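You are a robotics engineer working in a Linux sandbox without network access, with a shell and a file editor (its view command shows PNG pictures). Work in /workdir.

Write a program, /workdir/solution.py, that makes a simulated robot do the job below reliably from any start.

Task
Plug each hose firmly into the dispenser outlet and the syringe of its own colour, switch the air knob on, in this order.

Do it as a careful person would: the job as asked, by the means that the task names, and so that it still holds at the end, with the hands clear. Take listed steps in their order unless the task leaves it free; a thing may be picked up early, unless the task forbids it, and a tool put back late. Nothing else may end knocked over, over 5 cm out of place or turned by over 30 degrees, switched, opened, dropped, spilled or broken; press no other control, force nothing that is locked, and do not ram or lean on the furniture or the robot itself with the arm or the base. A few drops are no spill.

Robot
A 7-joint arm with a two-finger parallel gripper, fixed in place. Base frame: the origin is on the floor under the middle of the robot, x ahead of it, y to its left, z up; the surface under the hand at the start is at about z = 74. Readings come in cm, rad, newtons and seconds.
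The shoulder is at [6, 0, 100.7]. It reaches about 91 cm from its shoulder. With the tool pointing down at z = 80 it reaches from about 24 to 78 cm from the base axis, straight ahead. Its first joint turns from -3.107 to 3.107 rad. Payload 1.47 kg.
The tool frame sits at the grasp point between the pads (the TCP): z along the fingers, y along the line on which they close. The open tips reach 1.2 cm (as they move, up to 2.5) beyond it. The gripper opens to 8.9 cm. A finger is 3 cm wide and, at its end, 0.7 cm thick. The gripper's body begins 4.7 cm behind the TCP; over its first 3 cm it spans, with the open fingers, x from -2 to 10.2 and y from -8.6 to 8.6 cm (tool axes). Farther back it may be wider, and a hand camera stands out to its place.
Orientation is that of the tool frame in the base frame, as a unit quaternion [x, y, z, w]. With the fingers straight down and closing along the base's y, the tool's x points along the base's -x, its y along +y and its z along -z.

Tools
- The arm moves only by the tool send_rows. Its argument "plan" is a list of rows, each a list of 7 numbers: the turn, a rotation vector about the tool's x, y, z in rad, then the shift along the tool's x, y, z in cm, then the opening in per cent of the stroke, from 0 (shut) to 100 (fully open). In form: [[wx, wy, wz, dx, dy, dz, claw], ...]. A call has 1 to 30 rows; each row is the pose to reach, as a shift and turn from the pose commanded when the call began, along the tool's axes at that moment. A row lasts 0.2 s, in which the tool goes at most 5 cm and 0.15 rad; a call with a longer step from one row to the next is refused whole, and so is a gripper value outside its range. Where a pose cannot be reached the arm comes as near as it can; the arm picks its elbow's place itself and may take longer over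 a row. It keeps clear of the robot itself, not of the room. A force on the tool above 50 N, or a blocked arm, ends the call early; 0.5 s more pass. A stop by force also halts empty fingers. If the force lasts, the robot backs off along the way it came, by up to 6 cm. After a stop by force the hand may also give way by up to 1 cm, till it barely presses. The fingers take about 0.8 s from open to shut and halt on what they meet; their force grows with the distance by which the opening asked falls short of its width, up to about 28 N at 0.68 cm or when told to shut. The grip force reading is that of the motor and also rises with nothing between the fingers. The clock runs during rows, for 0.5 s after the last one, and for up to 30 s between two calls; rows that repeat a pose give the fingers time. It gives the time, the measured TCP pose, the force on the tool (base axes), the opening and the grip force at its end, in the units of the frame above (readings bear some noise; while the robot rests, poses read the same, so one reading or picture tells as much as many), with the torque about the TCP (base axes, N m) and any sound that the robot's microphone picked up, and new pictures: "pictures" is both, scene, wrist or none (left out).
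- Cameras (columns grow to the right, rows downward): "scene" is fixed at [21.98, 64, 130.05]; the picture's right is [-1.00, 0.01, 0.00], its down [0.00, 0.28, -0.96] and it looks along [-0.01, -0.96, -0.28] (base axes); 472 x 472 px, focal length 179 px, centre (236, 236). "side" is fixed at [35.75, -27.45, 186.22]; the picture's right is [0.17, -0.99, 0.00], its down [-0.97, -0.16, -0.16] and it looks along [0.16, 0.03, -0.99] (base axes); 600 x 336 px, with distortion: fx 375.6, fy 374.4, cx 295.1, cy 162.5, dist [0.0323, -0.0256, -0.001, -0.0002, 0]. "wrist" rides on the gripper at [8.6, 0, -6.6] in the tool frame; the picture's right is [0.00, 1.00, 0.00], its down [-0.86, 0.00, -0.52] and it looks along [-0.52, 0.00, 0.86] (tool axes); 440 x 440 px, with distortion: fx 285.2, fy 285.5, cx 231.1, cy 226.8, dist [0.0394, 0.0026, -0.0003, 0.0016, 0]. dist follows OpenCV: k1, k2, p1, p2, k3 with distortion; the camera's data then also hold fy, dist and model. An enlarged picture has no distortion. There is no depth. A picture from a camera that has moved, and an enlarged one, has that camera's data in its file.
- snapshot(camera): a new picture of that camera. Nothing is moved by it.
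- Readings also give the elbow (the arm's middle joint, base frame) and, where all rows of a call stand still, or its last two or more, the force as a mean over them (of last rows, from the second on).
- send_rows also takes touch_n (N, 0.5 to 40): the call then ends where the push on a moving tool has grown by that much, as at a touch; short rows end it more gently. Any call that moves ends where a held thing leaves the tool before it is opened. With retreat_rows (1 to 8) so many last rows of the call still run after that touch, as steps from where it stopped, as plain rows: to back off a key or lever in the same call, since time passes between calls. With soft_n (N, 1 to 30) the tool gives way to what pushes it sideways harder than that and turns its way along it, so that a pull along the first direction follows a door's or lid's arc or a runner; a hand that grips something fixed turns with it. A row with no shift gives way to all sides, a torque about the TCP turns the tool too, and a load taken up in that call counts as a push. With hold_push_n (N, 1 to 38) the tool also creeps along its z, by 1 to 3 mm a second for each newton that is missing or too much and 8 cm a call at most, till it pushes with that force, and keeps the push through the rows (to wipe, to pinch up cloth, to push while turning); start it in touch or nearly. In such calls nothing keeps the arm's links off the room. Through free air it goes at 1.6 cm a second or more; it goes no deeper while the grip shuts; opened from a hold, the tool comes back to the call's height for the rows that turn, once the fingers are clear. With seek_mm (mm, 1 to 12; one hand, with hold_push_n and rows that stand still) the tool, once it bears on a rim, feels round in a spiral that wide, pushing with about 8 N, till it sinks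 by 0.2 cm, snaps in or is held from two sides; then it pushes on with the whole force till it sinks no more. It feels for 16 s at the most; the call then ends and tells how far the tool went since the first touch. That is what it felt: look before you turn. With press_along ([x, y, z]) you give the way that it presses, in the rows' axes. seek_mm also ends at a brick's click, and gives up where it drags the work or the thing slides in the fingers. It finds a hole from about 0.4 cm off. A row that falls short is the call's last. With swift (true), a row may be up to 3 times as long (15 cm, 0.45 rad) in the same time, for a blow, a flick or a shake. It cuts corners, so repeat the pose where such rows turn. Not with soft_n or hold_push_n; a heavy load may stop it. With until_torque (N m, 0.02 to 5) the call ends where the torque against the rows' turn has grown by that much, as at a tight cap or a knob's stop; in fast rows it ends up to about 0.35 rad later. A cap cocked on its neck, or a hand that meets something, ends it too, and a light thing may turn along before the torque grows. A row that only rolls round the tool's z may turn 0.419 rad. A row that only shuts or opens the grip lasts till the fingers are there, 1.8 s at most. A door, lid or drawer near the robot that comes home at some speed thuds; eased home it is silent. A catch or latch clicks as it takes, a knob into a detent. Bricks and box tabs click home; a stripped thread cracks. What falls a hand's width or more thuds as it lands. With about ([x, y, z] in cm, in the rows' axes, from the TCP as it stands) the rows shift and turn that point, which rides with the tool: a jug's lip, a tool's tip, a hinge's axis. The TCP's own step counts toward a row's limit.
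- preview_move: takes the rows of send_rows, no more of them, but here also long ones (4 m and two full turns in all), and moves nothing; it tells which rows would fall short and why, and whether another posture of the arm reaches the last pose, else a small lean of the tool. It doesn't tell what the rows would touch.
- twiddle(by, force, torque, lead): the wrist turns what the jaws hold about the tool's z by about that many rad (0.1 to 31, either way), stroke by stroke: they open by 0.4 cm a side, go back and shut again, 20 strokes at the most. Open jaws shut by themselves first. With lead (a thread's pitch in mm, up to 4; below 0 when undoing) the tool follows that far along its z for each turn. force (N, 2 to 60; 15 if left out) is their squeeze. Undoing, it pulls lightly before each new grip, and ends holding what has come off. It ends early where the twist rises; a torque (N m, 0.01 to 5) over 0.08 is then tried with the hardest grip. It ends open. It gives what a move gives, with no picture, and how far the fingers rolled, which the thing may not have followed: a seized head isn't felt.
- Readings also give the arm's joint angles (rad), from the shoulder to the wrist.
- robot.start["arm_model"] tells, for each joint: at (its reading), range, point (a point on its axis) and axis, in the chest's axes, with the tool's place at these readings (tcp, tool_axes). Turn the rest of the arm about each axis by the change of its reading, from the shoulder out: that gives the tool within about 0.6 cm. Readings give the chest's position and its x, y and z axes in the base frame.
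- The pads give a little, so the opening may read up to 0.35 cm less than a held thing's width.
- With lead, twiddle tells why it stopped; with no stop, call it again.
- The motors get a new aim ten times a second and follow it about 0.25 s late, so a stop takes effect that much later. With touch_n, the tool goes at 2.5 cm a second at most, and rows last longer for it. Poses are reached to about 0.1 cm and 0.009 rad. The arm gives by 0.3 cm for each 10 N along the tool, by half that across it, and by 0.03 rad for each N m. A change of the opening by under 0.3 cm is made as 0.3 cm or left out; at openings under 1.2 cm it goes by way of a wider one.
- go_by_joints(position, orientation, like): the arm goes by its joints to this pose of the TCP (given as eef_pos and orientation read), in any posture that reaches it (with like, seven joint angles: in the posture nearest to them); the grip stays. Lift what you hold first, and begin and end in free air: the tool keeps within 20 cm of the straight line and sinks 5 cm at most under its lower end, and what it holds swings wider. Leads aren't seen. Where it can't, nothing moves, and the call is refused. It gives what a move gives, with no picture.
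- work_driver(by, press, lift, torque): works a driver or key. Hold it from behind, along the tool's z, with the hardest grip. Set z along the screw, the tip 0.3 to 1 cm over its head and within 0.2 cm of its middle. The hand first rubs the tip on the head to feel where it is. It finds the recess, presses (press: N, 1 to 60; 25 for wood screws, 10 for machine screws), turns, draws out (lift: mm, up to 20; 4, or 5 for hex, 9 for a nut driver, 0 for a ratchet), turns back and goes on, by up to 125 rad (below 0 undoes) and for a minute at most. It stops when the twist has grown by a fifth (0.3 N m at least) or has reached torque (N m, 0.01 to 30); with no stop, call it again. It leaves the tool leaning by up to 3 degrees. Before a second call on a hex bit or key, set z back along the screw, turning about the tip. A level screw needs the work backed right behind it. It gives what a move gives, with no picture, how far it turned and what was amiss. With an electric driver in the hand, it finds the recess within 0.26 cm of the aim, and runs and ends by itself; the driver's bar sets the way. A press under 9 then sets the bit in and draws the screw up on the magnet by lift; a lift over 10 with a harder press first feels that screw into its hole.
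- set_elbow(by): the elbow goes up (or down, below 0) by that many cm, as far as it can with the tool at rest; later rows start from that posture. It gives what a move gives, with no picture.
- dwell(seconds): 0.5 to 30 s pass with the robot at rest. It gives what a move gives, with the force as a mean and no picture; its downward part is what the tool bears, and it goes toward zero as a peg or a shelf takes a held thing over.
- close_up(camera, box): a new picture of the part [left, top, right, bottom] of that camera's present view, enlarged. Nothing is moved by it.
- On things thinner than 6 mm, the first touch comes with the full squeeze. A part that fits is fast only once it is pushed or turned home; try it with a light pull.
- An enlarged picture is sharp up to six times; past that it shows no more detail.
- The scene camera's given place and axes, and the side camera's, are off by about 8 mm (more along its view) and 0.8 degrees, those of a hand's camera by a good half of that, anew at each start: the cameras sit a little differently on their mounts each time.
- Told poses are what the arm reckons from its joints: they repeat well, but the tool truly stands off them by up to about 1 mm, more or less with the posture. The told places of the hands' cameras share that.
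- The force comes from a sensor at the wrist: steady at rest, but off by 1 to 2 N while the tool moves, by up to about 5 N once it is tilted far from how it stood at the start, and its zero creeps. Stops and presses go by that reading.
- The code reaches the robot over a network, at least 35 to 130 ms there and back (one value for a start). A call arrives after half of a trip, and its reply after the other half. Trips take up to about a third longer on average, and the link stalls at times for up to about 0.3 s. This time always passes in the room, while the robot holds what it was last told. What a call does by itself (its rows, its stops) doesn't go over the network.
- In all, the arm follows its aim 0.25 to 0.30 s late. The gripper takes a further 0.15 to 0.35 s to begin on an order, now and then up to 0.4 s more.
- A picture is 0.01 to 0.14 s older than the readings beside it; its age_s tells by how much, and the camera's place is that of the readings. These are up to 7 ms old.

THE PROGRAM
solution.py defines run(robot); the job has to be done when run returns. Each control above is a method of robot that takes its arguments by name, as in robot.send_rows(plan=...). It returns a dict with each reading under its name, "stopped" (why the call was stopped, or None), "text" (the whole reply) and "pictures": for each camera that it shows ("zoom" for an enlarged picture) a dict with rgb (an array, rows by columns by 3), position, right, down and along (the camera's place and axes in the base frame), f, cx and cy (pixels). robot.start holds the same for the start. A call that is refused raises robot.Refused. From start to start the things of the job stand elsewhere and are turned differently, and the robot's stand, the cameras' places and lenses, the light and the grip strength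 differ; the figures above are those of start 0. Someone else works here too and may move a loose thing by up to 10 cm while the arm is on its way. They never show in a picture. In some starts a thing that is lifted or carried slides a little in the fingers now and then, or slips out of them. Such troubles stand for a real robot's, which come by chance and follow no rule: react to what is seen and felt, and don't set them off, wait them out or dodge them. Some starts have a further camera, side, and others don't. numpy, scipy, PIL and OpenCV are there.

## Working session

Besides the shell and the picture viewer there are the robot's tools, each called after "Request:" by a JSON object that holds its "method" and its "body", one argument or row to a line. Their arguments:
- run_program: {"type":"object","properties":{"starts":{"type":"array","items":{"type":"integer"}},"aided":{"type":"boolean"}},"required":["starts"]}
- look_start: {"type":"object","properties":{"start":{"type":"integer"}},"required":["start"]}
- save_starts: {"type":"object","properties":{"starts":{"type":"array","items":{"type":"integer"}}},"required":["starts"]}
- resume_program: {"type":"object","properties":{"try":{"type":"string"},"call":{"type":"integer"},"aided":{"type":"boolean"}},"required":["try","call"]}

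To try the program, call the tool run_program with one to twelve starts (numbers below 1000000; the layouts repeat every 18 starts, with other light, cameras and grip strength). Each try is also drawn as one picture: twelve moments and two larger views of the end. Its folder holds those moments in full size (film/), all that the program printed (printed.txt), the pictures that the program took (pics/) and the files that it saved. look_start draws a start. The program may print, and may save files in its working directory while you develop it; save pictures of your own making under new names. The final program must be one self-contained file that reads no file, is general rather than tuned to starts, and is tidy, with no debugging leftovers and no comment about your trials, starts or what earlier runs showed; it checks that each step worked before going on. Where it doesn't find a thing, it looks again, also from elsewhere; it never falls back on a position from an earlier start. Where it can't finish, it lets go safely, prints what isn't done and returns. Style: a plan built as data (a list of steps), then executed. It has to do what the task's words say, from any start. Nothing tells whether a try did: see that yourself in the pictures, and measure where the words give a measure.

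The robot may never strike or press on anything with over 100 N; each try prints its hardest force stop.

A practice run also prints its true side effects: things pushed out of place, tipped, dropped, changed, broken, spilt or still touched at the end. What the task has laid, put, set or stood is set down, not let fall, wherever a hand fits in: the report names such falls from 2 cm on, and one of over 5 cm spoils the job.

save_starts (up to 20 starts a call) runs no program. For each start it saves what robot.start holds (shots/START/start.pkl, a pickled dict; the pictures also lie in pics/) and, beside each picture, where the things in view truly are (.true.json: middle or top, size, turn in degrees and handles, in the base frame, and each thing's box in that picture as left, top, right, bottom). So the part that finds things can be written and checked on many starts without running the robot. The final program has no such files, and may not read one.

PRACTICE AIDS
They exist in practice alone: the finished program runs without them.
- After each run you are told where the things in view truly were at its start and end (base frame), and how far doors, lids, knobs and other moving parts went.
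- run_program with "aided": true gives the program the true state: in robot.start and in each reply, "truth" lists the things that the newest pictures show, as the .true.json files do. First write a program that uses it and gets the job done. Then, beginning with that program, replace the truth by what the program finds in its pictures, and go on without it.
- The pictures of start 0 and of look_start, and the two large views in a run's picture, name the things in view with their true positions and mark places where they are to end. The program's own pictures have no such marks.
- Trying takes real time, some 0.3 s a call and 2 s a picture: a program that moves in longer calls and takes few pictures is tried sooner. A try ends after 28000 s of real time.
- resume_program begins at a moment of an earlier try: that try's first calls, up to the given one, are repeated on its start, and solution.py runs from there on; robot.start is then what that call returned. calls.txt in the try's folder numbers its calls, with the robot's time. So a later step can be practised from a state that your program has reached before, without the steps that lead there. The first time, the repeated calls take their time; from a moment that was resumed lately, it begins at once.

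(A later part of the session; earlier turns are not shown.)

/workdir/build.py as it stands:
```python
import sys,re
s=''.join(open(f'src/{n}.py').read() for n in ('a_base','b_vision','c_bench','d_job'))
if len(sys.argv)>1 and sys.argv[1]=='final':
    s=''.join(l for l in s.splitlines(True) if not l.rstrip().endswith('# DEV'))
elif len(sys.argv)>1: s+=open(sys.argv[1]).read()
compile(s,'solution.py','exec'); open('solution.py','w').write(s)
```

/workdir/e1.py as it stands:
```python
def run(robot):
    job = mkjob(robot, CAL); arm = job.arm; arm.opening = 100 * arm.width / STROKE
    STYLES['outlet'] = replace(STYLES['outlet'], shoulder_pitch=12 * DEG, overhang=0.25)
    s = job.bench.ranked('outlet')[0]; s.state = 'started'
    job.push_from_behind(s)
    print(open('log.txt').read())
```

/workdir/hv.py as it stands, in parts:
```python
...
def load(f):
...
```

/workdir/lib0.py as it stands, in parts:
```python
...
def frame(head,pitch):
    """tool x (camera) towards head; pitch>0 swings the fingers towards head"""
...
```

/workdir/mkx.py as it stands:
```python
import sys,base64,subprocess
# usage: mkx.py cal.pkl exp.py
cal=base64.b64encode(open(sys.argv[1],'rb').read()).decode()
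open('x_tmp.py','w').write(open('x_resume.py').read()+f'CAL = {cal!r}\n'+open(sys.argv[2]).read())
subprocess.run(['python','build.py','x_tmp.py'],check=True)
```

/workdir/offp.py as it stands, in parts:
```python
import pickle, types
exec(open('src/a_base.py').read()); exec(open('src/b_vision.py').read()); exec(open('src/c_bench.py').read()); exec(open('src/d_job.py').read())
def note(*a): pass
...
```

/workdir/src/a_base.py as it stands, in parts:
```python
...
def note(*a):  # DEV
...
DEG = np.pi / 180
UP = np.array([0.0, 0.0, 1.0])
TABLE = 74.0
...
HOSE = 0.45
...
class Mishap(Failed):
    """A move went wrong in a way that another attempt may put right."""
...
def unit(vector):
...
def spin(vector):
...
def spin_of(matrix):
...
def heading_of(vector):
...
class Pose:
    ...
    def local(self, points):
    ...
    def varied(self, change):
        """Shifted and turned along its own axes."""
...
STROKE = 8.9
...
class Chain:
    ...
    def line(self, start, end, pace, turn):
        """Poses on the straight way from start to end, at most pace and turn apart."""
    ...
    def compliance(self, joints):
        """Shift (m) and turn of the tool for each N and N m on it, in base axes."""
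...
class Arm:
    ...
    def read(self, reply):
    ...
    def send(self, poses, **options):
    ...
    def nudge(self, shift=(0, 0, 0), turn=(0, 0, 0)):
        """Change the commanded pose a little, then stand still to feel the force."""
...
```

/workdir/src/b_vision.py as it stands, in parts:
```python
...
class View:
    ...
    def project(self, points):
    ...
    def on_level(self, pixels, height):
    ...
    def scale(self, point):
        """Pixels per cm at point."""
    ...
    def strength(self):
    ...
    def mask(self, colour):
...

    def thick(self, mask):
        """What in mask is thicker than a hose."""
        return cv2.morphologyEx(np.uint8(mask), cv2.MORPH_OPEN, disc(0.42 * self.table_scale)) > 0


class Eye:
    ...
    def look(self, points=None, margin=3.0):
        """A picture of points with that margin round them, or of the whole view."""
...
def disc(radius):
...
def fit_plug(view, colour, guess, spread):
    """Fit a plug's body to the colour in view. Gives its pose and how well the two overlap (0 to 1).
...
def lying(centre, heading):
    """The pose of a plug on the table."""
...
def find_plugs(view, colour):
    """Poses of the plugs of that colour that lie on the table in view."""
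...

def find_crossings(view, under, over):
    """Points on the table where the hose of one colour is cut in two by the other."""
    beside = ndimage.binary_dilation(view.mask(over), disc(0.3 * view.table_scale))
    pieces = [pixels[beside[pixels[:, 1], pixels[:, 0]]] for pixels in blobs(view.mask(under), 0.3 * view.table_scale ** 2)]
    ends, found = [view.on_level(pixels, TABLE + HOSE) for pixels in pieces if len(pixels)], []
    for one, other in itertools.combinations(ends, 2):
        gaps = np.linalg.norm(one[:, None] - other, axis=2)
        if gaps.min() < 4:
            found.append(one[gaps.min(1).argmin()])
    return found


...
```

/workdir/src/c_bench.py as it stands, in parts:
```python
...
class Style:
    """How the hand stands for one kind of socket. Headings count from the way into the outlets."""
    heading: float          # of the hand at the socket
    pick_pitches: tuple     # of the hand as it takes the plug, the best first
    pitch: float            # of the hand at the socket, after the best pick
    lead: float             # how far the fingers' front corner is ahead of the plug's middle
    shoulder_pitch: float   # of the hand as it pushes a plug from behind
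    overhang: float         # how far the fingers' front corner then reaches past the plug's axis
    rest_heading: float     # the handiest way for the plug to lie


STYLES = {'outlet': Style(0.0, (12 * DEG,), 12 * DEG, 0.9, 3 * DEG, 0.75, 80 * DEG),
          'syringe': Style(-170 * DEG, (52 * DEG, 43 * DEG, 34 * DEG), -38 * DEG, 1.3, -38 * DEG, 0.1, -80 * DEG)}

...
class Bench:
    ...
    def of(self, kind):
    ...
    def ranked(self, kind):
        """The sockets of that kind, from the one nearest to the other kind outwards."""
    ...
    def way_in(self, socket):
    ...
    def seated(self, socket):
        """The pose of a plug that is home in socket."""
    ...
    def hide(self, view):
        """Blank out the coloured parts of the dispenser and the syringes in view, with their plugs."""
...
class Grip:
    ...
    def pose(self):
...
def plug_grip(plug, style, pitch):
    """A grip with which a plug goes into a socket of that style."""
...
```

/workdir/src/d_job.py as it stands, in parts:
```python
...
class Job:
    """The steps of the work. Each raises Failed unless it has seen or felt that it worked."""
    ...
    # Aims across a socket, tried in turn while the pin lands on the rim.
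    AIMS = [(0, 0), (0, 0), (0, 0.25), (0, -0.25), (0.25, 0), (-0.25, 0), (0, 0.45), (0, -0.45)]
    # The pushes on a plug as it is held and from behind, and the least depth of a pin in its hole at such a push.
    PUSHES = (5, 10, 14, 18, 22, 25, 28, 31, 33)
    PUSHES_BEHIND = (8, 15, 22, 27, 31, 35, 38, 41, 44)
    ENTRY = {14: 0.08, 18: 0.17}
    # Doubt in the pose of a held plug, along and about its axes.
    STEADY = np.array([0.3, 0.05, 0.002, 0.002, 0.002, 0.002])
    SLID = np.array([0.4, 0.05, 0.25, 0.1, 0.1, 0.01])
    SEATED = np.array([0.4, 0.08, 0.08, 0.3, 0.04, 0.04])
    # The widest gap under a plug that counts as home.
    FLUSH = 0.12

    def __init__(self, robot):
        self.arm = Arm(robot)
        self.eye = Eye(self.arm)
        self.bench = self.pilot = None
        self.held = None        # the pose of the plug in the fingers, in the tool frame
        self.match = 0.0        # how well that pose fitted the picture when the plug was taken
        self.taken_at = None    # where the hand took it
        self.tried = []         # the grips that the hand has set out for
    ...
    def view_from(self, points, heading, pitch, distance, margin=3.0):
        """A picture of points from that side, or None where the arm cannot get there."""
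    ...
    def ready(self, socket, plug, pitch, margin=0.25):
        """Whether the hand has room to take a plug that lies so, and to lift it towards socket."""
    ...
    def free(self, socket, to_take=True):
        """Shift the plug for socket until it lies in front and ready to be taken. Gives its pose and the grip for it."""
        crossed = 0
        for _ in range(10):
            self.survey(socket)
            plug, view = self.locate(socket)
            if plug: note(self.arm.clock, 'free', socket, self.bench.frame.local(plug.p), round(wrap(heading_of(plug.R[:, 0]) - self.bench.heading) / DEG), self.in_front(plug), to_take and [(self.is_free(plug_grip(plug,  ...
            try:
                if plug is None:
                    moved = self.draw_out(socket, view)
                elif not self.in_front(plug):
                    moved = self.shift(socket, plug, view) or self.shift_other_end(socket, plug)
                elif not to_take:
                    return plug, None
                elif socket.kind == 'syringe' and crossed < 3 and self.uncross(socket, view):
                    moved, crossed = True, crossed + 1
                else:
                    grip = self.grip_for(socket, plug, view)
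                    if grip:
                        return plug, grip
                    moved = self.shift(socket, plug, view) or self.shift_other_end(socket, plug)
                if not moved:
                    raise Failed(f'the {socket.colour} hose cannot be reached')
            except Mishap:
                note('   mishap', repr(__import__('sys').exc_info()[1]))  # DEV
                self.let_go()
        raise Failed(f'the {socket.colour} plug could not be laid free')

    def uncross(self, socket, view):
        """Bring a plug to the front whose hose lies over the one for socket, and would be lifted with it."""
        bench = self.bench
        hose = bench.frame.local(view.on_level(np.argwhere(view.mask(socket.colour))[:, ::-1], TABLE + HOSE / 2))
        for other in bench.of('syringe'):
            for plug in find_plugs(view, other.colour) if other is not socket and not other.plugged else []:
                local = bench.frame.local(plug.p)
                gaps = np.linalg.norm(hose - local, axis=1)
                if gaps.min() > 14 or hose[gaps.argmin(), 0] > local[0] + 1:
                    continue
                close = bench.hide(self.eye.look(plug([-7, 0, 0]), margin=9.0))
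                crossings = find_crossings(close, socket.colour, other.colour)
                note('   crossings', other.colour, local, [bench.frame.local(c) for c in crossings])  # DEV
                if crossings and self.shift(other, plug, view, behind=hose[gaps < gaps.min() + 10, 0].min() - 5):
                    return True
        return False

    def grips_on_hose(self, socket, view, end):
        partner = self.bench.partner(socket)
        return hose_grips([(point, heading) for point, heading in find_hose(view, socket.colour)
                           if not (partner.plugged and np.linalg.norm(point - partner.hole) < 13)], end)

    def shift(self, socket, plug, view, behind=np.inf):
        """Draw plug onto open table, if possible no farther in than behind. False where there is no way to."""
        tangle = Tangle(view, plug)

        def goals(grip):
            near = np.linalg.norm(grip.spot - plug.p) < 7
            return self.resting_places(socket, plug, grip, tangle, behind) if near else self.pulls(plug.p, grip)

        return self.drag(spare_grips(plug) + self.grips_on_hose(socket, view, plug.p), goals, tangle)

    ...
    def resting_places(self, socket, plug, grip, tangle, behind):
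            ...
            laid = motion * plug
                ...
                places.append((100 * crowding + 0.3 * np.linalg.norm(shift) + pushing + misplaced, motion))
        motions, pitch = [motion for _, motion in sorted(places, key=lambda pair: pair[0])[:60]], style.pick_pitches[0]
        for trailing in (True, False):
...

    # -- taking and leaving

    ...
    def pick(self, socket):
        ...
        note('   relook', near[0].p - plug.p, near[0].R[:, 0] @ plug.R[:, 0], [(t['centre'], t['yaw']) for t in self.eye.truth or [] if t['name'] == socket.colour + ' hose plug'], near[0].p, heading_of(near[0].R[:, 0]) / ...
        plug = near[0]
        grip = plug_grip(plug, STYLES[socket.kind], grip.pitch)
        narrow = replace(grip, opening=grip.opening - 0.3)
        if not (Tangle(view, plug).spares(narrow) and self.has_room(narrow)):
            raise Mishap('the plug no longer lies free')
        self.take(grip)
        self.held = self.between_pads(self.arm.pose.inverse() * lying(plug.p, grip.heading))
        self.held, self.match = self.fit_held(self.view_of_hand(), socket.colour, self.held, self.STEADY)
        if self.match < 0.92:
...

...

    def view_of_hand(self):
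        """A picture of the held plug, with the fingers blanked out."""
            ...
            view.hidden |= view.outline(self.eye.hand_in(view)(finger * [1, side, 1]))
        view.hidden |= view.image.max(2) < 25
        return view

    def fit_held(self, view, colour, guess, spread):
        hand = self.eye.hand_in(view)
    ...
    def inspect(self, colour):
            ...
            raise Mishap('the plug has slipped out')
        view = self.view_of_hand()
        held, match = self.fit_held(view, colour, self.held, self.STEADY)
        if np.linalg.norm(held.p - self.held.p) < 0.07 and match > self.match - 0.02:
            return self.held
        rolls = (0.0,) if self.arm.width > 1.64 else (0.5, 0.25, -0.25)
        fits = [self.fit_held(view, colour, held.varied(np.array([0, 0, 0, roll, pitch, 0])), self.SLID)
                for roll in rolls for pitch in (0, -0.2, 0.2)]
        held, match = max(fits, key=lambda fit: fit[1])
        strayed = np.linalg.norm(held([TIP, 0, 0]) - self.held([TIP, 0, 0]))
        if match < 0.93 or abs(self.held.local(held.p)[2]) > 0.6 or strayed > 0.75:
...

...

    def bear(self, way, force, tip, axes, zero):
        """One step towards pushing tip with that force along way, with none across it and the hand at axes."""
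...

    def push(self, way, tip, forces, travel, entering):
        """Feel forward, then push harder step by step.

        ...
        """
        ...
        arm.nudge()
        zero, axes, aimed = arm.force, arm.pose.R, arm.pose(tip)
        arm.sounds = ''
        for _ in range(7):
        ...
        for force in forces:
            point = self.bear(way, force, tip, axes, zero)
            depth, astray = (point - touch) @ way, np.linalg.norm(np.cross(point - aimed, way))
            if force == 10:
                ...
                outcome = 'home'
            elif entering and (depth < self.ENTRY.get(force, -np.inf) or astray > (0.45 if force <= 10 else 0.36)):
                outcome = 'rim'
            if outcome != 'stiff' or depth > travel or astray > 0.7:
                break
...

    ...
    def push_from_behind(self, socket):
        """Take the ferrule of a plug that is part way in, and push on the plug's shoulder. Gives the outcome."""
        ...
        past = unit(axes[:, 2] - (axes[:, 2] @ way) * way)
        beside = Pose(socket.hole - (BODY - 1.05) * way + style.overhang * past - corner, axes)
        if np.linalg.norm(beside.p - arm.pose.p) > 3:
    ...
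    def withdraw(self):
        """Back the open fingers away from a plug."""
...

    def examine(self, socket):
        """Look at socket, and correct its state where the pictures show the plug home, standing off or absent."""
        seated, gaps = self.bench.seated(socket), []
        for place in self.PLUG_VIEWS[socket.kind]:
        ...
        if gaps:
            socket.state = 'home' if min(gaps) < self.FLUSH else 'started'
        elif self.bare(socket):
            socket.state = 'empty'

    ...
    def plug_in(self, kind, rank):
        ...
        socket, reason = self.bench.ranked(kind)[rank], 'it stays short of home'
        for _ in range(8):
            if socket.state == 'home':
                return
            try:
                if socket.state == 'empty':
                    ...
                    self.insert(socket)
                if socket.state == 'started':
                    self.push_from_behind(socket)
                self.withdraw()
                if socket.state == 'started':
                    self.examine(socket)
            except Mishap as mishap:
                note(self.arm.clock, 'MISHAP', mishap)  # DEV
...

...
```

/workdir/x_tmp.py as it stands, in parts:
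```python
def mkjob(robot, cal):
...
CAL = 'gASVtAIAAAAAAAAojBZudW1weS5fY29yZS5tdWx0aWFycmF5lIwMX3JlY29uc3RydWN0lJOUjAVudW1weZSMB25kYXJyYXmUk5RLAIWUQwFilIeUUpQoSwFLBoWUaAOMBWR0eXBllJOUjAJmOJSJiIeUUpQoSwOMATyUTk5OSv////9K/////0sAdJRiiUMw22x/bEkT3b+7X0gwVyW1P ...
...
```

```bash
cd /workdir && python - <<'E'
s=open('src/d_job.py').read()
old=s[s.index('    def bear(self'):s.index('    def push(self')]
new='''    def bear(self, way, force, tip, start, zero, yielding):
        """One step towards pushing tip with that force along way, with the hand turned as at start.

        Across way, the hand either yields to what it feels or keeps to the line that it started on.
        """
        arm = self.arm
        lacking, lever, drift = -force * way - (arm.force - zero), arm.pose.R @ tip, np.zeros(3)
        if not yielding:
            lacking, drift = (lacking @ way) * way, np.cross(way, np.cross(arm.pose(tip) - start(tip), way))
        give = -arm.chain.compliance(arm.joints) @ np.r_[lacking, np.cross(lever / 100, lacking)]
        righting = 0.6 * spin_of(start.R @ arm.pose.R.T)
        arm.nudge(100 * give[:3] - np.cross(righting, lever) - drift, give[3:] + righting)
        note('     ', force, self.bench.frame.R.T @ (arm.force - zero), self.bench.frame.R.T @ (arm.pose(tip) - self.dbg), arm.width)  # DEV
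        return arm.pose(tip)

'''
s=s.replace(old,new)
s=s.replace('''        zero, axes, aimed = arm.force, arm.pose.R, arm.pose(tip)
''','''        zero, start, aimed = arm.force, arm.pose, arm.pose(tip)
''')
s=s.replace('''            point = self.bear(way, force, tip, axes, zero)
''','''            point = self.bear(way, force, tip, start, zero, yielding=entering)
''')
s=s.replace('''            self.bear(way, force, tip, axes, zero)
''','''            self.bear(way, force, tip, start, zero, yielding=entering or force < 10)
''')
s=s.replace('''            elif entering and (depth < self.ENTRY.get(force, -np.inf) or astray > (0.45 if force <= 10 else 0.36)):
''','''            elif entering and (depth < self.ENTRY.get(force, -np.inf) or astray > (0.45 if force <= 10 else 0.36)
                               or arm.width < 1.3):
''')
open('src/d_job.py','w').write(s)
E
sed -i 's/shoulder_pitch=12 \* DEG, overhang=0.25/shoulder_pitch=45 * DEG, overhang=0.05/' e1.py; python mkx.py runs/023_start21/cal.pkl e1.py
```

```text
(no output)
```

Request:
{"method": "resume_program", "body": {
  "try": "023_start21",
  "call": 79
}}

```text
start 21: the program ran to its end; ended at 153 s after 19 calls; force stops 0; side effects: none; picture: runs/025_start21/film.png
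truly, at the start (base frame, cm): yellow hose middle [44.1, -33.0, 74.3]; yellow hose plug middle [41.5, -8.9, 74.7], turned 6.0 degrees; yellow hose plug middle [46.7, -57.1, 74.7], turned -174.0 degrees; green hose middle [50.7, -18.9, 74.3]; green hose plug middle [54.5, 4.9, 74.7], turned -10.0 degrees; green hose plug middle [46.3, -42.7, 74.7], turned 165.0 degrees; red hose middle [56.5, -29.8, 74.3]; red hose plug middle [57.7, -5.6, 74.7], turned -3.0 degrees; red hose plug middle [55.3, -54.0, 74.7], turned 177.0 degrees; air knob middle [69.6, -11.1, 84.2], turned to 0.0 degrees (shut 0.0, open 90.0)
truly, at the end (base frame, cm): yellow hose middle [41.8, -33.5, 74.3]; yellow hose plug middle [46.7, -57.1, 74.7], turned -174.0 degrees; green hose middle [48.3, -24.1, 75.4]; green hose plug middle [63.2, -19.3, 78.7], turned -94.0 degrees; green hose plug middle [46.7, -44.2, 74.7], turned -180.0 degrees; red hose middle [56.5, -29.8, 74.3]; red hose plug middle [57.7, -5.6, 74.7], turned -3.0 degrees; red hose plug middle [55.3, -54.0, 74.7], turned 177.0 degrees; air knob middle [69.6, -11.1, 84.2], turned to 0.0 degrees (shut 0.0, open 90.0); wide blue bangle middle [55.7, 20.4, 74.7], turned 124.0 degrees; wide pink bangle middle [64.4, 20.4, 75.0], turned 107.0 degrees; green bangle middle [47.0, 20.4, 74.4], turned 143.0 degrees; white bangle middle [73.1, 20.4, 74.4], turned 128.0 degrees
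truly, parts that move: air knob turns from 0 (shut) to 90 (open) degrees: 0 at the start, 0 to 0 on the way, 0 at the end
   ferrule 0.76
      touch [-3.17  0.82  0.21] [-0.   -0.01  0.  ]
      8 [-8.84  0.52  0.36] [-0.02 -0.01 -0.01] 0.76
      15 [-13.98   0.05  -0.53] [-0.02  0.02 -0.01] 0.76
      22 [-19.11  -0.24  -0.52] [ 0.01  0.01 -0.01] 0.72
      27 [-26.77  -0.77   0.08] [0.07 0.06 0.06] 0.72
      31 [-30.39  -0.2    0.58] [0.11 0.08 0.06] 0.72
      35 [-34.05   0.45   0.66] [0.17 0.09 0.02] 0.72
      38 [-35.81   1.38   0.51] [0.21 0.09 0.  ] 0.72
      41 [-40.03   1.46   0.63] [0.23 0.09 0.  ] 0.72
      44 [-44.63   2.27   0.97] [0.25 0.08 0.02] 0.72
      4 [-7.85  1.5   0.1 ] [0.25 0.08 0.  ] 0.72
      0 [-0.87  0.55  0.15] [ 0.24  0.05 -0.05] 0.72
151.3 behind green outlet stiff
```

```bash
cd /workdir && cat > e1.py <<'E'
def run(robot):
    job = mkjob(robot, CAL); arm = job.arm; arm.opening = 100 * arm.width / STROKE
    s = job.bench.ranked('outlet')[0]; s.state = 'started'
    job.withdraw()
    for place in ((110,-5,20),(90,20,20),(70,30,18),(0,31,18)):
        v = job.view_from(job.bench.seated(s).p - 0.4*job.bench.way_in(s), *place, margin=2.8)
        if v:
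            a=np.uint8(np.clip(v.image*1.3,0,255))[:,:,::-1].copy()
            pose=job.bench.seated(s)
            for p,q in ((pose([-4,0,0]),pose([3,0,0])),):
                cv2.line(a,tuple(map(int,v.project(p))),tuple(map(int,v.project(q))),(255,0,255),1)
            cv2.imwrite(f'side_{place[0]}.png',a)
E
python mkx.py runs/023_start21/cal.pkl e1.py
```

```text
(no output)
```

Request:
{"method": "resume_program", "body": {
  "try": "023_start21",
  "call": 79
}}

```text
start 21: the program ran to its end; ended at 147 s after 14 calls; force stops 0; side effects: none; picture: runs/026_start21/film.png
truly, at the start (base frame, cm): yellow hose middle [44.1, -33.0, 74.3]; yellow hose plug middle [41.5, -8.9, 74.7], turned 6.0 degrees; yellow hose plug middle [46.7, -57.1, 74.7], turned -174.0 degrees; green hose middle [50.7, -18.9, 74.3]; green hose plug middle [54.5, 4.9, 74.7], turned -10.0 degrees; green hose plug middle [46.3, -42.7, 74.7], turned 165.0 degrees; red hose middle [56.5, -29.8, 74.3]; red hose plug middle [57.7, -5.6, 74.7], turned -3.0 degrees; red hose plug middle [55.3, -54.0, 74.7], turned 177.0 degrees; air knob middle [69.6, -11.1, 84.2], turned to 0.0 degrees (shut 0.0, open 90.0)
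truly, at the end (base frame, cm): yellow hose middle [41.8, -33.5, 74.3]; yellow hose plug middle [46.7, -57.1, 74.7], turned -174.0 degrees; green hose middle [48.2, -24.2, 75.5]; green hose plug middle [63.1, -19.3, 78.7], turned -93.0 degrees; green hose plug middle [46.7, -44.2, 74.7], turned 180.0 degrees; red hose middle [56.5, -29.8, 74.3]; red hose plug middle [57.7, -5.6, 74.7], turned -3.0 degrees; red hose plug middle [55.3, -54.0, 74.7], turned 177.0 degrees; air knob middle [69.6, -11.1, 84.2], turned to 0.0 degrees (shut 0.0, open 90.0); wide blue bangle middle [55.7, 20.4, 74.7], turned 124.0 degrees; wide pink bangle middle [64.4, 20.4, 75.0], turned 107.0 degrees; green bangle middle [47.0, 20.4, 74.4], turned 143.0 degrees; white bangle middle [73.1, 20.4, 74.4], turned 128.0 degrees
truly, parts that move: air knob turns from 0 (shut) to 90 (open) degrees: 0 at the start, 0 to 0 on the way, 0 at the end
```

```bash
cd /workdir && python mont.py m.png 4 380 runs/026_start21/side_*.png
```

```text
(no output)
```

View /workdir/m.png

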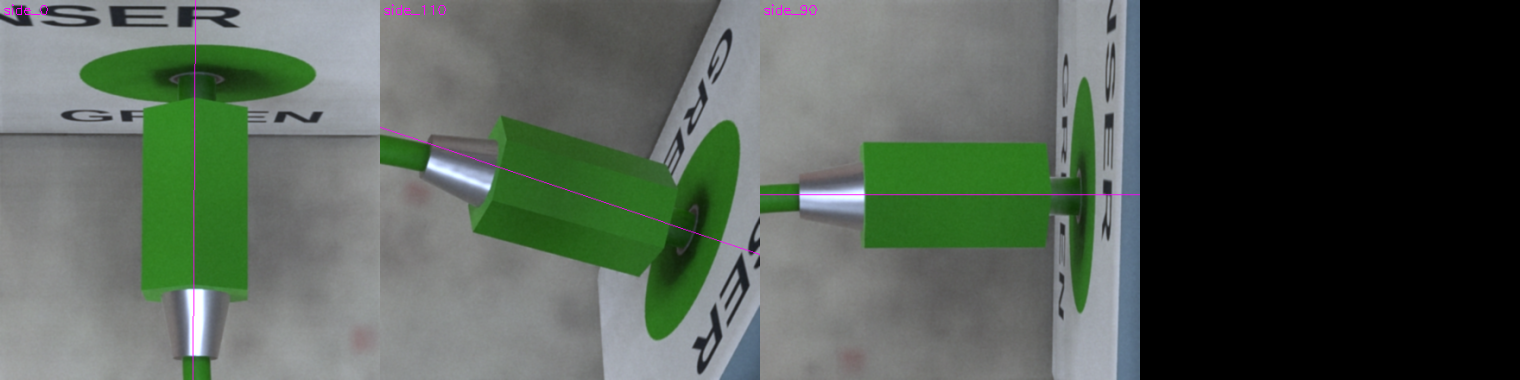

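```bash
cd /workdir && python - <<'E'
s=open('src/d_job.py').read()
s=s.replace('''            point = self.bear(way, force, tip, start, zero, yielding=entering)
''','''            point = self.bear(way, force, tip, start, zero, yielding=entering)
            if not entering and force > 20 and 'snap' not in arm.sounds:
                self.rock(way)
                note('      rocked', self.bench.frame.R.T @ (arm.force - zero), self.bench.frame.R.T @ (arm.pose(tip) - self.dbg), arm.width)  # DEV
''')
s=s.replace('''    def push(self, way''','''    def rock(self, way):
        """Go round a small circle across way, which frees a pin that is cocked in its hole."""
        arm, side = self.arm, self.bench.frame.R[:, 1]
        circle = [arm.pose + 0.3 * spin(angle * way) @ side for angle in np.linspace(0, 2 * np.pi, 11)]
        arm.send(circle + [arm.pose] * 3)

    def push(self, way''')
open('src/d_job.py','w').write(s)
E
cat > e1.py <<'E'
def run(robot):
    job = mkjob(robot, CAL); arm = job.arm; arm.opening = 100 * arm.width / STROKE
    STYLES['outlet'] = replace(STYLES['outlet'], shoulder_pitch=45 * DEG, overhang=0.05)
    s = job.bench.ranked('outlet')[0]; s.state = 'started'
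    job.push_from_behind(s)
    print(open('log.txt').read())
E
python mkx.py runs/023_start21/cal.pkl e1.py
```

```text
(no output)
```

Request:
{"method": "resume_program", "body": {
  "try": "023_start21",
  "call": 79
}}

```text
start 21: the program ran to its end; ended at 179 s after 26 calls; force stops 0; side effects: none; picture: runs/027_start21/film.png
truly, at the start (base frame, cm): yellow hose middle [44.1, -33.0, 74.3]; yellow hose plug middle [41.5, -8.9, 74.7], turned 6.0 degrees; yellow hose plug middle [46.7, -57.1, 74.7], turned -174.0 degrees; green hose middle [50.7, -18.9, 74.3]; green hose plug middle [54.5, 4.9, 74.7], turned -10.0 degrees; green hose plug middle [46.3, -42.7, 74.7], turned 165.0 degrees; red hose middle [56.5, -29.8, 74.3]; red hose plug middle [57.7, -5.6, 74.7], turned -3.0 degrees; red hose plug middle [55.3, -54.0, 74.7], turned 177.0 degrees; air knob middle [69.6, -11.1, 84.2], turned to 0.0 degrees (shut 0.0, open 90.0)
truly, at the end (base frame, cm): yellow hose middle [41.8, -33.5, 74.3]; yellow hose plug middle [46.7, -57.1, 74.7], turned -174.0 degrees; green hose middle [48.3, -24.1, 75.4]; green hose plug middle [63.2, -19.3, 78.7], turned -93.0 degrees; green hose plug middle [46.7, -44.2, 74.7], turned -180.0 degrees; red hose middle [56.5, -29.8, 74.3]; red hose plug middle [57.7, -5.6, 74.7], turned -3.0 degrees; red hose plug middle [55.3, -54.0, 74.7], turned 177.0 degrees; air knob middle [69.6, -11.1, 84.2], turned to 0.0 degrees (shut 0.0, open 90.0); wide blue bangle middle [55.7, 20.4, 74.7], turned 124.0 degrees; wide pink bangle middle [64.4, 20.4, 75.0], turned 107.0 degrees; green bangle middle [47.0, 20.4, 74.4], turned 143.0 degrees; white bangle middle [73.1, 20.4, 74.4], turned 128.0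 degrees
truly, parts that move: air knob turns from 0 (shut) to 90 (open) degrees: 0 at the start, 0 to 0 on the way, 0 at the end
   ferrule 0.76
      touch [-3.18  0.74  0.21] [0. 0. 0.]
      8 [-8.19 -0.65  0.31] [-0.   -0.01 -0.01] 0.76
      15 [-14.73  -0.3    0.47] [ 0.01 -0.01 -0.03] 0.76
      22 [-19.42  -0.7   -1.  ] [ 0.04  0.06 -0.03] 0.72
      rocked [-17.52  -0.6   -1.44] [ 0.11  0.1  -0.08] 0.72
      27 [-25.14  -0.24  -2.76] [ 0.11  0.11 -0.05] 0.72
      rocked [-26.7   -0.27  -0.27] [0.15 0.11 0.09] 0.72
      31 [-29.85   0.84   0.6 ] [0.15 0.12 0.09] 0.72
      rocked [-28.14  -0.2   -1.47] [0.22 0.01 0.01] 0.68
      35 [-33.77  -0.67  -1.1 ] [ 0.23 -0.    0.03] 0.68
      rocked [-34.12  -0.67  -0.85] [0.26 0.01 0.07] 0.68
      38 [-36.26  -0.69  -0.37] [0.26 0.01 0.07] 0.68
      rocked [-36.16  -0.87  -0.37] [0.29 0.05 0.1 ] 0.68
      41 [-41.55  -0.     1.07] [0.29 0.06 0.09] 0.68
      rocked [-41.05  -0.22  -0.88] [ 0.31  0.08 -0.06] 0.72
      44 [-42.46  -0.23  -1.73] [ 0.31  0.08 -0.05] 0.72
      rocked [-42.3   -0.2   -1.55] [ 0.33  0.06 -0.01] 0.72
      4 [-8.91  2.48 -0.52] [ 0.31  0.04 -0.09] 0.68
      0 [-0.37  0.08 -0.18] [ 0.3   0.01 -0.13] 0.68
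176.8 behind green outlet stiff
```

```bash
cd /workdir && cat > e1.py <<'E'
def run(robot):
    job = mkjob(robot, CAL); arm = job.arm; arm.opening = 100 * arm.width / STROKE
    STYLES['outlet'] = replace(STYLES['outlet'], shoulder_pitch=45 * DEG, overhang=0.05)
    s = job.bench.ranked('outlet')[0]; s.state = 'started'
    job.rock = lambda way: None
    push = job.push
    def p(way, tip, forces, travel, entering):
        arm.nudge(); z = arm.force; p0 = arm.pose.p; t0 = np.array(arm.reply['ft_torque'])
        for d in (0.15, 0.15, -0.15, -0.15, -0.15, -0.15, -0.15, -0.15, 0.15):
            arm.nudge(d * UP)
            note('probe', job.bench.frame.R.T @ (arm.pose.p - p0), job.bench.frame.R.T @ (arm.force - z), np.array(arm.reply['ft_torque']) - t0, arm.width)
        return push(way, tip, forces, travel, entering)
    job.push = p
    job.push_from_behind(s)
    print(''.join(l for l in open('log.txt') if 'rocked' not in l))
E
python mkx.py runs/023_start21/cal.pkl e1.py
```

```text
(no output)
```

Request:
{"method": "resume_program", "body": {
  "try": "023_start21",
  "call": 79
}}

```text
start 21: the program ran to its end; ended at 165 s after 28 calls; force stops 0; side effects: none; picture: runs/028_start21/film.png
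truly, at the start (base frame, cm): yellow hose middle [44.1, -33.0, 74.3]; yellow hose plug middle [41.5, -8.9, 74.7], turned 6.0 degrees; yellow hose plug middle [46.7, -57.1, 74.7], turned -174.0 degrees; green hose middle [50.7, -18.9, 74.3]; green hose plug middle [54.5, 4.9, 74.7], turned -10.0 degrees; green hose plug middle [46.3, -42.7, 74.7], turned 165.0 degrees; red hose middle [56.5, -29.8, 74.3]; red hose plug middle [57.7, -5.6, 74.7], turned -3.0 degrees; red hose plug middle [55.3, -54.0, 74.7], turned 177.0 degrees; air knob middle [69.6, -11.1, 84.2], turned to 0.0 degrees (shut 0.0, open 90.0)
truly, at the end (base frame, cm): yellow hose middle [41.8, -33.5, 74.3]; yellow hose plug middle [46.7, -57.1, 74.7], turned -174.0 degrees; green hose middle [48.5, -24.2, 75.2]; green hose plug middle [63.7, -19.3, 78.5], turned -90.0 degrees; green hose plug middle [46.7, -44.2, 74.7], turned -180.0 degrees; red hose middle [56.5, -29.8, 74.3]; red hose plug middle [57.7, -5.6, 74.7], turned -3.0 degrees; red hose plug middle [55.3, -54.0, 74.7], turned 177.0 degrees; air knob middle [69.6, -11.1, 84.2], turned to 0.0 degrees (shut 0.0, open 90.0); wide blue bangle middle [55.7, 20.4, 74.7], turned 124.0 degrees; wide pink bangle middle [64.4, 20.4, 75.0], turned 107.0 degrees; green bangle middle [47.0, 20.4, 74.4], turned 143.0 degrees; white bangle middle [73.1, 20.4, 74.4], turned 128.0 degrees
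truly, parts that move: air knob turns from 0 (shut) to 90 (open) degrees: 0 at the start, 0 to 0 on the way, 0 at the end
   ferrule 0.76
probe [-0.03  0.    0.05] [ 0.32 -0.4  -1.3 ] [0.01 0.05 0.01] 0.72
probe [-0.02  0.    0.21] [ 0.43 -0.74 -1.71] [0.01 0.11 0.  ] 0.72
probe [-0.04  0.02  0.14] [-0.81 -0.65 -0.09] [ 0.01 -0.04  0.  ] 0.72
probe [-0.05  0.01  0.04] [-0.63 -0.59 -0.31] [ 0.   -0.09 -0.02] 0.68
probe [-0.08  0.04 -0.12] [-0.8  -0.14  0.95] [-0.03 -0.07 -0.04] 0.68
probe [-0.12 -0.04 -0.31] [-1.95 -0.04  0.62] [-0.02 -0.03 -0.03] 0.68
probe [-0.1  -0.03 -0.46] [-2.47 -0.29  0.82] [ 0.   -0.07  0.  ] 0.68
probe [-0.11  0.   -0.59] [-2.25 -0.28  0.66] [-0.04 -0.06 -0.04] 0.64
probe [-0.11  0.01 -0.56] [-1.8  -0.72 -1.03] [-0.01  0.04 -0.03] 0.64
      touch [-2.91  0.46  0.35] [-0.11  0.01 -0.58]
      8 [-8.75  0.24  1.28] [-0.09 -0.   -0.59] 0.64
      15 [-11.91  -0.39   0.06] [-0.04  0.02 -0.56] 0.64
      22 [-20.07  -0.48   0.34] [ 0.07  0.06 -0.56] 0.64
      27 [-24.81   0.18   0.21] [ 0.13  0.14 -0.53] 0.64
   ! 157.2 None ['heard: snap']
      31 [-22.48   0.51  -0.11] [ 0.55  0.13 -0.38] 0.64
      28 [-26.35   0.23  -0.41] [ 0.6   0.06 -0.63] 0.64
      4 [-5.77  1.35 -0.84] [ 0.58  0.03 -0.66] 0.64
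      0 [-0.79  0.04  0.42] [ 0.58  0.05 -0.66] 0.64
      -4 [ 4.43  0.55 -0.08] [ 0.59  0.03 -0.64] 0.64
      0 [0.36 0.41 0.04] [ 0.58  0.06 -0.64] 0.64
163.7 behind green outlet home
```

```bash
cd /workdir && cat > t34.py <<'E'
exec(open('hv.py').read().split("if __name__")[0])
from multiprocessing import Pool
R=pickle.load(open('t32.pkl','rb'))
def one(f):
    v,g,p,col,w=load(f); sc=v.scale(g.p)
    v.strength[col]=ndimage.grey_closing(v.strength[col]*~v.hidden,size=(1,int(1.2*sc)|1))
    s,ms=fit_plug(v,col,g,Job.STEADY)
    out=f'{f[9:16]} {f[-8:-4]} {w} m {ms:.3f}'
    for sp,pitches in ((np.array([0.4,0.05,0.25,0.1,0.1,0.01]),(0,-0.2,0.2)),(np.array([0.4,0.05,0.25,0.1,0.01,0.01]),(0,))):
        fits=[fit_plug(v,col,s.varied(np.array([0,0,0,roll,pi,0])),sp) for roll in ((0,) if w>1.64 else (0.5,0.25,-0.25)) for pi in pitches]
        l,ml=max(fits,key=lambda t:t[1])
        ax=g.R.T@l.R[:,0]
        out+=f' | x {g.local(l.p)[0]:+.2f} z {g.local(l.p)[2]:+.2f} pitch {-np.degrees(np.arcsin(ax[2])):+.1f} roll {spin_of(g.R.T@l.R)[0]/DEG:+.0f} m {ml:.3f}'
    return out
fs=[r[0] for r in R if not r[1] and (r[4]<1.6 or '1486' in r[0])]+[r[0] for r in R if not r[1] and r[4]>1.6][::6]
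with Pool(2) as P: print(*P.map(one,fs),sep='\n')
E
python t34.py
```

```text
start27 0101 1.47 m 0.904 | x -0.01 z -0.69 pitch -2.3 roll -28 m 0.991 | x -0.03 z -0.75 pitch -0.1 roll -29 m 0.994
start29 0127 1.51 m 0.941 | x -0.00 z -0.32 pitch -2.6 roll -26 m 0.997 | x -0.01 z -0.36 pitch -0.1 roll -25 m 0.996
start29 0194 1.48 m 0.922 | x +0.01 z -0.49 pitch +4.3 roll -27 m 0.996 | x +0.01 z -0.47 pitch +0.0 roll -27 m 0.995
start29 0284 1.51 m 0.937 | x +0.00 z -0.38 pitch -2.5 roll +24 m 0.997 | x -0.01 z -0.41 pitch -0.1 roll +23 m 0.996
start29 0325 1.51 m 0.939 | x -0.00 z -0.38 pitch -2.5 roll +24 m 0.995 | x -0.01 z -0.42 pitch -0.1 roll +23 m 0.995
start19 0455 1.51 m 0.956 | x -0.00 z -0.26 pitch -3.5 roll -24 m 0.997 | x -0.03 z -0.31 pitch -0.2 roll -23 m 0.996
start19 0616 1.48 m 0.993 | x -0.00 z -0.11 pitch +3.1 roll +20 m 0.998 | x -0.03 z +0.05 pitch -0.3 roll +27 m 0.995
start21 0102 1.48 m 0.931 | x -0.01 z -0.38 pitch -1.8 roll -33 m 0.996 | x -0.02 z -0.39 pitch -0.0 roll -33 m 0.996
start23 0226 1.49 m 0.946 | x +0.09 z -0.30 pitch -1.4 roll -26 m 0.997 | x +0.09 z -0.31 pitch -0.1 roll -25 m 0.997
start49 0102 1.52 m 0.925 | x -0.01 z -0.53 pitch +4.0 roll +25 m 0.993 | x -0.01 z -0.51 pitch -0.1 roll +25 m 0.994
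start49 1486 1.68 m 0.976 | x -0.08 z -0.33 pitch +0.5 roll +3 m 0.991 | x -0.08 z -0.33 pitch +0.3 roll +3 m 0.990
start22 0101 1.72 m 0.975 | x -0.16 z -0.39 pitch -0.1 roll +1 m 0.996 | x -0.14 z -0.34 pitch +0.1 roll +1 m 0.995
start27 0144 1.68 m 0.983 | x -0.08 z -0.24 pitch +0.1 roll -0 m 0.999 | x -0.08 z -0.23 pitch -0.0 roll -0 m 0.998
start29 0234 1.73 m 0.988 | x -0.04 z -0.14 pitch +0.1 roll +0 m 0.999 | x -0.04 z -0.14 pitch -0.0 roll +0 m 0.999
start31 0105 1.67 m 0.987 | x -0.04 z -0.16 pitch -0.3 roll +1 m 0.998 | x -0.04 z -0.16 pitch -0.1 roll +1 m 0.998
start18 0147 1.68 m 0.992 | x -0.02 z -0.10 pitch -0.6 roll +1 m 0.997 | x -0.02 z -0.10 pitch -0.1 roll +1 m 0.998
start19 0139 1.71 m 0.994 | x -0.02 z -0.09 pitch +0.1 roll +1 m 0.999 | x -0.02 z -0.09 pitch -0.0 roll +0 m 0.999
start20 0259 1.67 m 0.997 | x +0.00 z -0.04 pitch +0.3 roll +0 m 0.998 | x +0.00 z -0.03 pitch +0.0 roll +0 m 0.998
start21 0354 1.72 m 0.993 | x -0.02 z -0.08 pitch -0.8 roll +2 m 0.998 | x -0.02 z -0.09 pitch -0.0 roll +1 m 0.998
start23 0341 1.68 m 0.981 | x +0.00 z +0.05 pitch -8.8 roll -2 m 0.996 | x -0.03 z +0.23 pitch -0.4 roll -4 m 0.991
start49 0432 1.68 m 0.991 | x +0.00 z -0.16 pitch +1.5 roll -1 m 0.998 | x -0.01 z -0.08 pitch +0.2 roll +0 m 0.993
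```

```bash
cd /workdir && cat t26.py t17.py | head -50
```

```text
__name__='x'
exec(open('t17.py').read())
for n in range(18):
    job,l,T=layjob(n); b=job.bench; out=[]
    for s in b.of('outlet'): s.state='home'
    for s in b.ranked('syringe'):
        o=s.colour[0]+':'
        for pitch in (52,43,34):
            plug=lying(T([-18,-38,0]),b.heading-(80 if pitch==52 else 115)*DEG); g=plug_grip(plug,STYLES['syringe'],pitch*DEG)
            pose=g.pose(); held=pose.inverse()*plug; goal=job.lined_up(s,held,2.5); start=pose+max(0,TABLE+5.5-pose.p[2])*UP
            adm=job.pilot.admits(job.lined_up(s,held,-0.5),1.7,0)
            ok=next((i for i,r in enumerate(job.ways(start,goal)) if job.pilot.passable(r,1.7,1.2,held)),None) if adm else 'NA'
            o+=f' {ok}{"" if job.has_room(g) else "!"}'
            if n==0: print(s,pitch,job.pilot.clearance(job.lined_up(s,held,-0.9),1.7), job.pilot.clearance(job.lined_up(s,held,-0.9),3.2))
        s.state='home'; out.append(o)
    print(n,out,flush=True)
# offline planner check over all layouts
import time,sys
exec(open('offp.py').read())
L=pickle.load(open('layouts.pkl','rb'))
def layjob(n):
    job=Job(FakeRobot(n)); l=L[n%18]; T=Pose(np.array([l['knob'][0],l['knob'][1],0.]),spin(np.radians(l['yaw'])*UP))
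    job.bench=Bench(T([0,0,84.65]),{'green':T([-4.55,-20.85,88.45]),'red':T([-4.55,-27.4,88.45]),'yellow':T([-4.55,-33.95,88.45])},job.arm.chain.shoulder)
    job.bench.sockets+=[Socket('outlet',c,T([-4.56,v,78.53])) for c,v in (('red',3.47),('yellow',-2.37),('green',-8.22))]
    job.bench.settle(); job.pilot=Pilot(job.arm,job.bench); return job,l,T
if __name__=='__main__':
  for n in range(18):
    job,l,T=layjob(n); b=job.bench; out=[]; t0=time.time()
    for kind in STYLES:
        for s in b.ranked(kind):
            c,p,h=[x for x in l['plugs'] if x[0]==s.colour[0] and (x[1][1]>-15)==(kind=='outlet')][0]
            plug=lying(T([*p,0]),b.heading+h*DEG); g=plug_grip(plug,STYLES[kind]); tag=''
            if not (job.in_front(plug) and job.has_room(g)):
                tag='*'
                for u in (-12,-14,-16,-18,-20):
                    plug=lying(T([u,p[1],0]),b.heading+STYLES[kind].rest_heading); g=plug_grip(plug,STYLES[kind])
                    if job.has_room(g,1.2): tag=f'*{u}'; break
                else: tag='*NONE'
            pose=g.pose(); held=pose.inverse()*plug; goal=job.lined_up(s,held,2.5); start=pose+max(0,TABLE+5.5-pose.p[2])*UP
            ok=next((i for i,r in enumerate(job.ways(start,goal)) if job.pilot.passable(r,1.7,1.2,held)),None)
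            adm=job.pilot.admits(job.lined_up(s,held,-0.5),1.7,0)
            ex=next(job.pilot.exits(job.hover(pose),2.7),None) is not None
            s.state='home'
            out.append(f'{s.colour[0]}{tag}:{ok}{"" if adm else " NOADM"}{"" if ex else " NOEXIT"}')
    print(n,out,round(time.time()-t0,1),flush=True)
```

```bash
cd /workdir && python - <<'E'
s=open('src/c_bench.py').read()
s=s.replace('''STYLES = {'outlet': Style(0.0, (12 * DEG,), 12 * DEG, 0.9, 3 * DEG, 0.75, 80 * DEG),
          'syringe': Style(-170 * DEG, (52 * DEG, 43 * DEG, 34 * DEG), -38 * DEG, 1.3, -38 * DEG, 0.1, -80 * DEG)}''',
'''STYLES = {'outlet': Style(0.0, (12 * DEG,), 12 * DEG, 0.9, 45 * DEG, 80 * DEG),
          'syringe': Style(-170 * DEG, (52 * DEG, 43 * DEG, 34 * DEG, 25 * DEG), -38 * DEG, 1.3, -38 * DEG, -80 * DEG)}''')
s=s.replace('''    overhang: float         # how far the fingers' front corner then reaches past the plug's axis
''','')
open('src/c_bench.py','w').write(s)

s=open('src/b_vision.py').read()
s=s.replace('''    def thick(self, mask):''','''    def fill_glare(self, colour, width):
        """Carry that colour across washed-out stripes of that many pixels."""
        self.strength[colour] = ndimage.grey_closing(self.strength[colour] * ~self.hidden, size=(1, int(width) | 1))

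    def thick(self, mask):''')
open('src/b_vision.py','w').write(s)

s=open('src/d_job.py').read()
s=s.replace("style.overhang * past","0.1 * past")
# rocking
old=s[s.index('    def rock(self'):s.index('    def push(self')]
s=s.replace(old,'''    def rock(self, way, reach):
        """Go to and fro across way, which frees a pin that is cocked in its hole."""
        arm = self.arm
        across = reach * unit(np.cross(way, arm.pose.R[:, 1]))
        arm.send([arm.pose + np.sin(phase) * across for phase in np.linspace(0, 2 * np.pi, 13)[1:]] + [arm.pose] * 2)

''')
s=s.replace('''            if not entering and force > 20 and 'snap' not in arm.sounds:
                self.rock(way)
''','''            if not entering and force > 28 and 'snap' not in arm.sounds:
                self.rock(way, 0.35 if force < 33 else 0.6)
''')
# in-hand fits
s=s.replace('''    SLID = np.array([0.4, 0.05, 0.25, 0.1, 0.1, 0.01])
''','''    SLID = np.array([0.4, 0.05, 0.25, 0.1, 0.01, 0.01])
    SWUNG = np.array([0.4, 0.05, 0.25, 0.1, 0.1, 0.01])
''')
s=s.replace('''    FLUSH = 0.12
''','''    FLUSH = 0.22
''')
s=s.replace('''    def view_of_hand(self):''','''    def view_of_hand(self, colour):''')
s=s.replace('''        view.hidden |= view.image.max(2) < 25
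        return view
''','''        view.hidden |= view.image.max(2) < 25
        view.fill_glare(colour, 1.2 * view.scale(self.arm.pose(self.held.p)))
        return view
''')
s=s.replace("self.fit_held(self.view_of_hand(), socket.colour,","self.fit_held(self.view_of_hand(socket.colour), socket.colour,")
s=s.replace("        view = self.view_of_hand()\n","        view = self.view_of_hand(colour)\n")
s=s.replace('''< 0.07 and match > self.match - 0.02:''','''< 0.07 and match > self.match - 0.025:''')
s=s.replace('''        fits = [self.fit_held(view, colour, held.varied(np.array([0, 0, 0, roll, pitch, 0])), self.SLID)
                for roll in rolls for pitch in (0, -0.2, 0.2)]
        held, match = max(fits, key=lambda fit: fit[1])
''','''        guess = held
        for spread, pitches in ((self.SLID, (0,)), (self.SWUNG, (0, -0.2, 0.2))):
            fits = [self.fit_held(view, colour, guess.varied(np.array([0, 0, 0, roll, pitch, 0])), spread)
                    for roll in rolls for pitch in pitches]
            held, match = max(fits, key=lambda fit: fit[1])
            if match > self.match - 0.015:
                break
''')
# examine
s=s.replace('''    def examine(self, socket):
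        """Look at socket, and correct its state where the pictures show the plug home, standing off or absent."""
''','''    def examine(self, socket, pressed=False):
        """Look at socket, and correct its state where the pictures show the plug standing off or absent.

        A plug that was not heard to snap in counts as home only if it is flush and was pressed with full force.
        """
''')
s=s.replace('''            socket.state = 'home' if min(gaps) < self.FLUSH else 'started'
''','''            socket.state = 'home' if min(gaps) < self.FLUSH and (pressed or socket.state == 'home') else 'started'
''')
s=s.replace('''        for _ in range(8):
            if socket.state == 'home':
                return
''','''        for _ in range(10):
            if socket.state == 'home':
                return
''')
s=s.replace('''                if socket.state == 'started':
                    self.push_from_behind(socket)
                self.withdraw()
                if socket.state == 'started':
                    self.examine(socket)
''','''                pressed = socket.state == 'started' and self.push_from_behind(socket) == 'stiff'
                self.withdraw()
                if socket.state == 'started':
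                    self.examine(socket, pressed)
''')
# a plug that does not lie free from near by
s=s.replace('''        plug = near[0]
        grip = plug_grip(plug, STYLES[socket.kind], grip.pitch)
''','''        plug, style = near[0], STYLES[socket.kind]
        grip = plug_grip(plug, style, grip.pitch)
''')
s=s.replace('''            raise Mishap('the plug no longer lies free')
''','''            self.tried += 2 * [plug_grip(plug, style, pitch) for pitch in style.pick_pitches]
            raise Mishap('the plug does not lie free')
''')
# resting places
old=s[s.index("        motions, pitch = [motion for"):s.index("    # -- taking and leaving")]
s=s.replace(old,'''        motions = [motion for _, motion in sorted(places, key=lambda pair: pair[0])[:100]]
        for pitch, trailing in [(pitch, True) for pitch in style.pick_pitches] + [(style.pick_pitches[0], False)]:
            for motion in motions:
                laid = motion * plug
                sprung = lying(laid.p, heading_of(laid.p - plug([-14, 0, 0])))
                if (not trailing or self.ready(socket, sprung, pitch, 0.6)) and self.ready(socket, laid, pitch, 1.2):
                    yield motion * grip.pose()

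''')
# crossings along the whole hose
old=s[s.index("    def uncross(self"):s.index("    def grips_on_hose(self")]
s=s.replace(old,'''    def uncross(self, socket, view):
        """Bring a plug to the front whose hose lies over the one for socket, and would be wound round it."""
        bench = self.bench
        hose = bench.frame.local(view.on_level(np.argwhere(view.mask(socket.colour))[:, ::-1], TABLE + HOSE / 2))
        for other in bench.of('syringe'):
            for plug in find_plugs(view, other.colour) if other is not socket and not other.plugged else []:
                local = bench.frame.local(plug.p)
                gaps = np.linalg.norm(hose - local, axis=1)
                if gaps.min() > 14 or hose[gaps.argmin(), 0] > local[0] + 1:
                    continue
                if (self.ends_on_top(view, plug, other.colour, socket.colour)
                        and self.shift(other, plug, view, behind=hose[gaps < gaps.min() + 10, 0].min() - 5)):
                    return True
        return False

    def ends_on_top(self, view, plug, colour, other):
        """Whether the hose of plug lies over the other one where the two cross nearest to plug."""
        meetings, seen = find_meetings(view, colour, other), []
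        for point in sorted(meetings, key=lambda point: np.linalg.norm(point - plug.p)):
            if any(np.linalg.norm(point - middle) < 4 for middle in seen):
                continue
            seen.append(point)
            close = self.bench.hide(self.eye.look(point, margin=9.0))
            over, under = [[np.linalg.norm(crossing - plug.p) for crossing in find_crossings(close, *pair)]
                           for pair in ((other, colour), (colour, other))]
            note('   crossings', colour, other, self.bench.frame.local(plug.p), self.bench.frame.local(point), np.array(over), np.array(under))  # DEV
            if over or under:
                return min(over, default=np.inf) < min(under, default=np.inf)
        return False

''')
open('src/d_job.py','w').write(s)

s=open('src/b_vision.py').read()
s=s.replace('''def find_crossings(view''','''def find_meetings(view, one, other):
    """Points on the table where the hoses of two colours touch or cross."""
    near = [ndimage.binary_dilation(view.mask(colour), disc(0.45 * view.table_scale)) for colour in (one, other)]
    return view.on_level(np.argwhere(near[0] & near[1])[:, ::-1], TABLE + HOSE)


def find_crossings(view''')
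open('src/b_vision.py','w').write(s)
E
python build.py; sed -i 's/(52,43,34)/(34,25,15)/' t26.py; python t26.py 2>&1 | tail -28
```

```text
green syringe 34 0.05005205671295698 0.075704665194408
green syringe 25 0.05003934262634857 0.06942667880007036
green syringe 15 0.05002409413363296 0.061897248442917885
red syringe 34 0.05005205671295698 0.075704665194408
red syringe 25 0.05003934262634857 0.06942667880007036
red syringe 15 0.05002409413363296 0.061897248442917885
yellow syringe 34 0.05005205671295698 0.075704665194408
yellow syringe 25 0.05003934262634857 0.06942667880007036
yellow syringe 15 0.05002409413363296 0.061897248442917885
0 ['g: 0 0 6', 'r: 0 6 21', 'y: 21 None None']
1 ['g: 0 0 6', 'r: 0 6 21', 'y: 21 None None']
2 ['g: 0 0 6', 'r: 0 6 21', 'y: 21 None None']
3 ['g: 0 0 6', 'r: 0 6 21', 'y: 21 None None']
4 ['g: 0 0 6', 'r: 0 6 21', 'y: 21 None None']
5 ['g: 0 0 6', 'r: 0 6 21', 'y: 21 None None']
6 ['g: 0 0 6', 'r: 0 6 21', 'y: 21 None None']
7 ['g: 0 0 6', 'r: 0 6 21', 'y: 21 None None']
8 ['g: 0 0 6', 'r: 0 6 21', 'y: 21 None None']
9 ['g: 0 0 6', 'r: 0 6 21', 'y: 21 None None']
10 ['g: 0 0 6', 'r: 0 6 21', 'y: 21 None None']
11 ['g: 0 0 6', 'r: 0 6 21', 'y: 21 None None']
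12 ['g: 0 0 6', 'r: 0 6 21', 'y: 21 None None']
13 ['g: 0 0 6', 'r: 0 6 21', 'y: 21 None None']
14 ['g: 0 0 6', 'r: 0 6 21', 'y: 21 None None']
15 ['g: 0 0 6', 'r: 0 6 21', 'y: 21 None None']
16 ['g: 0 0 6', 'r: 0 6 21', 'y: 21 None None']
17 ['g: 0 0 6', 'r: 0 6 21', 'y: 21 None None']
```

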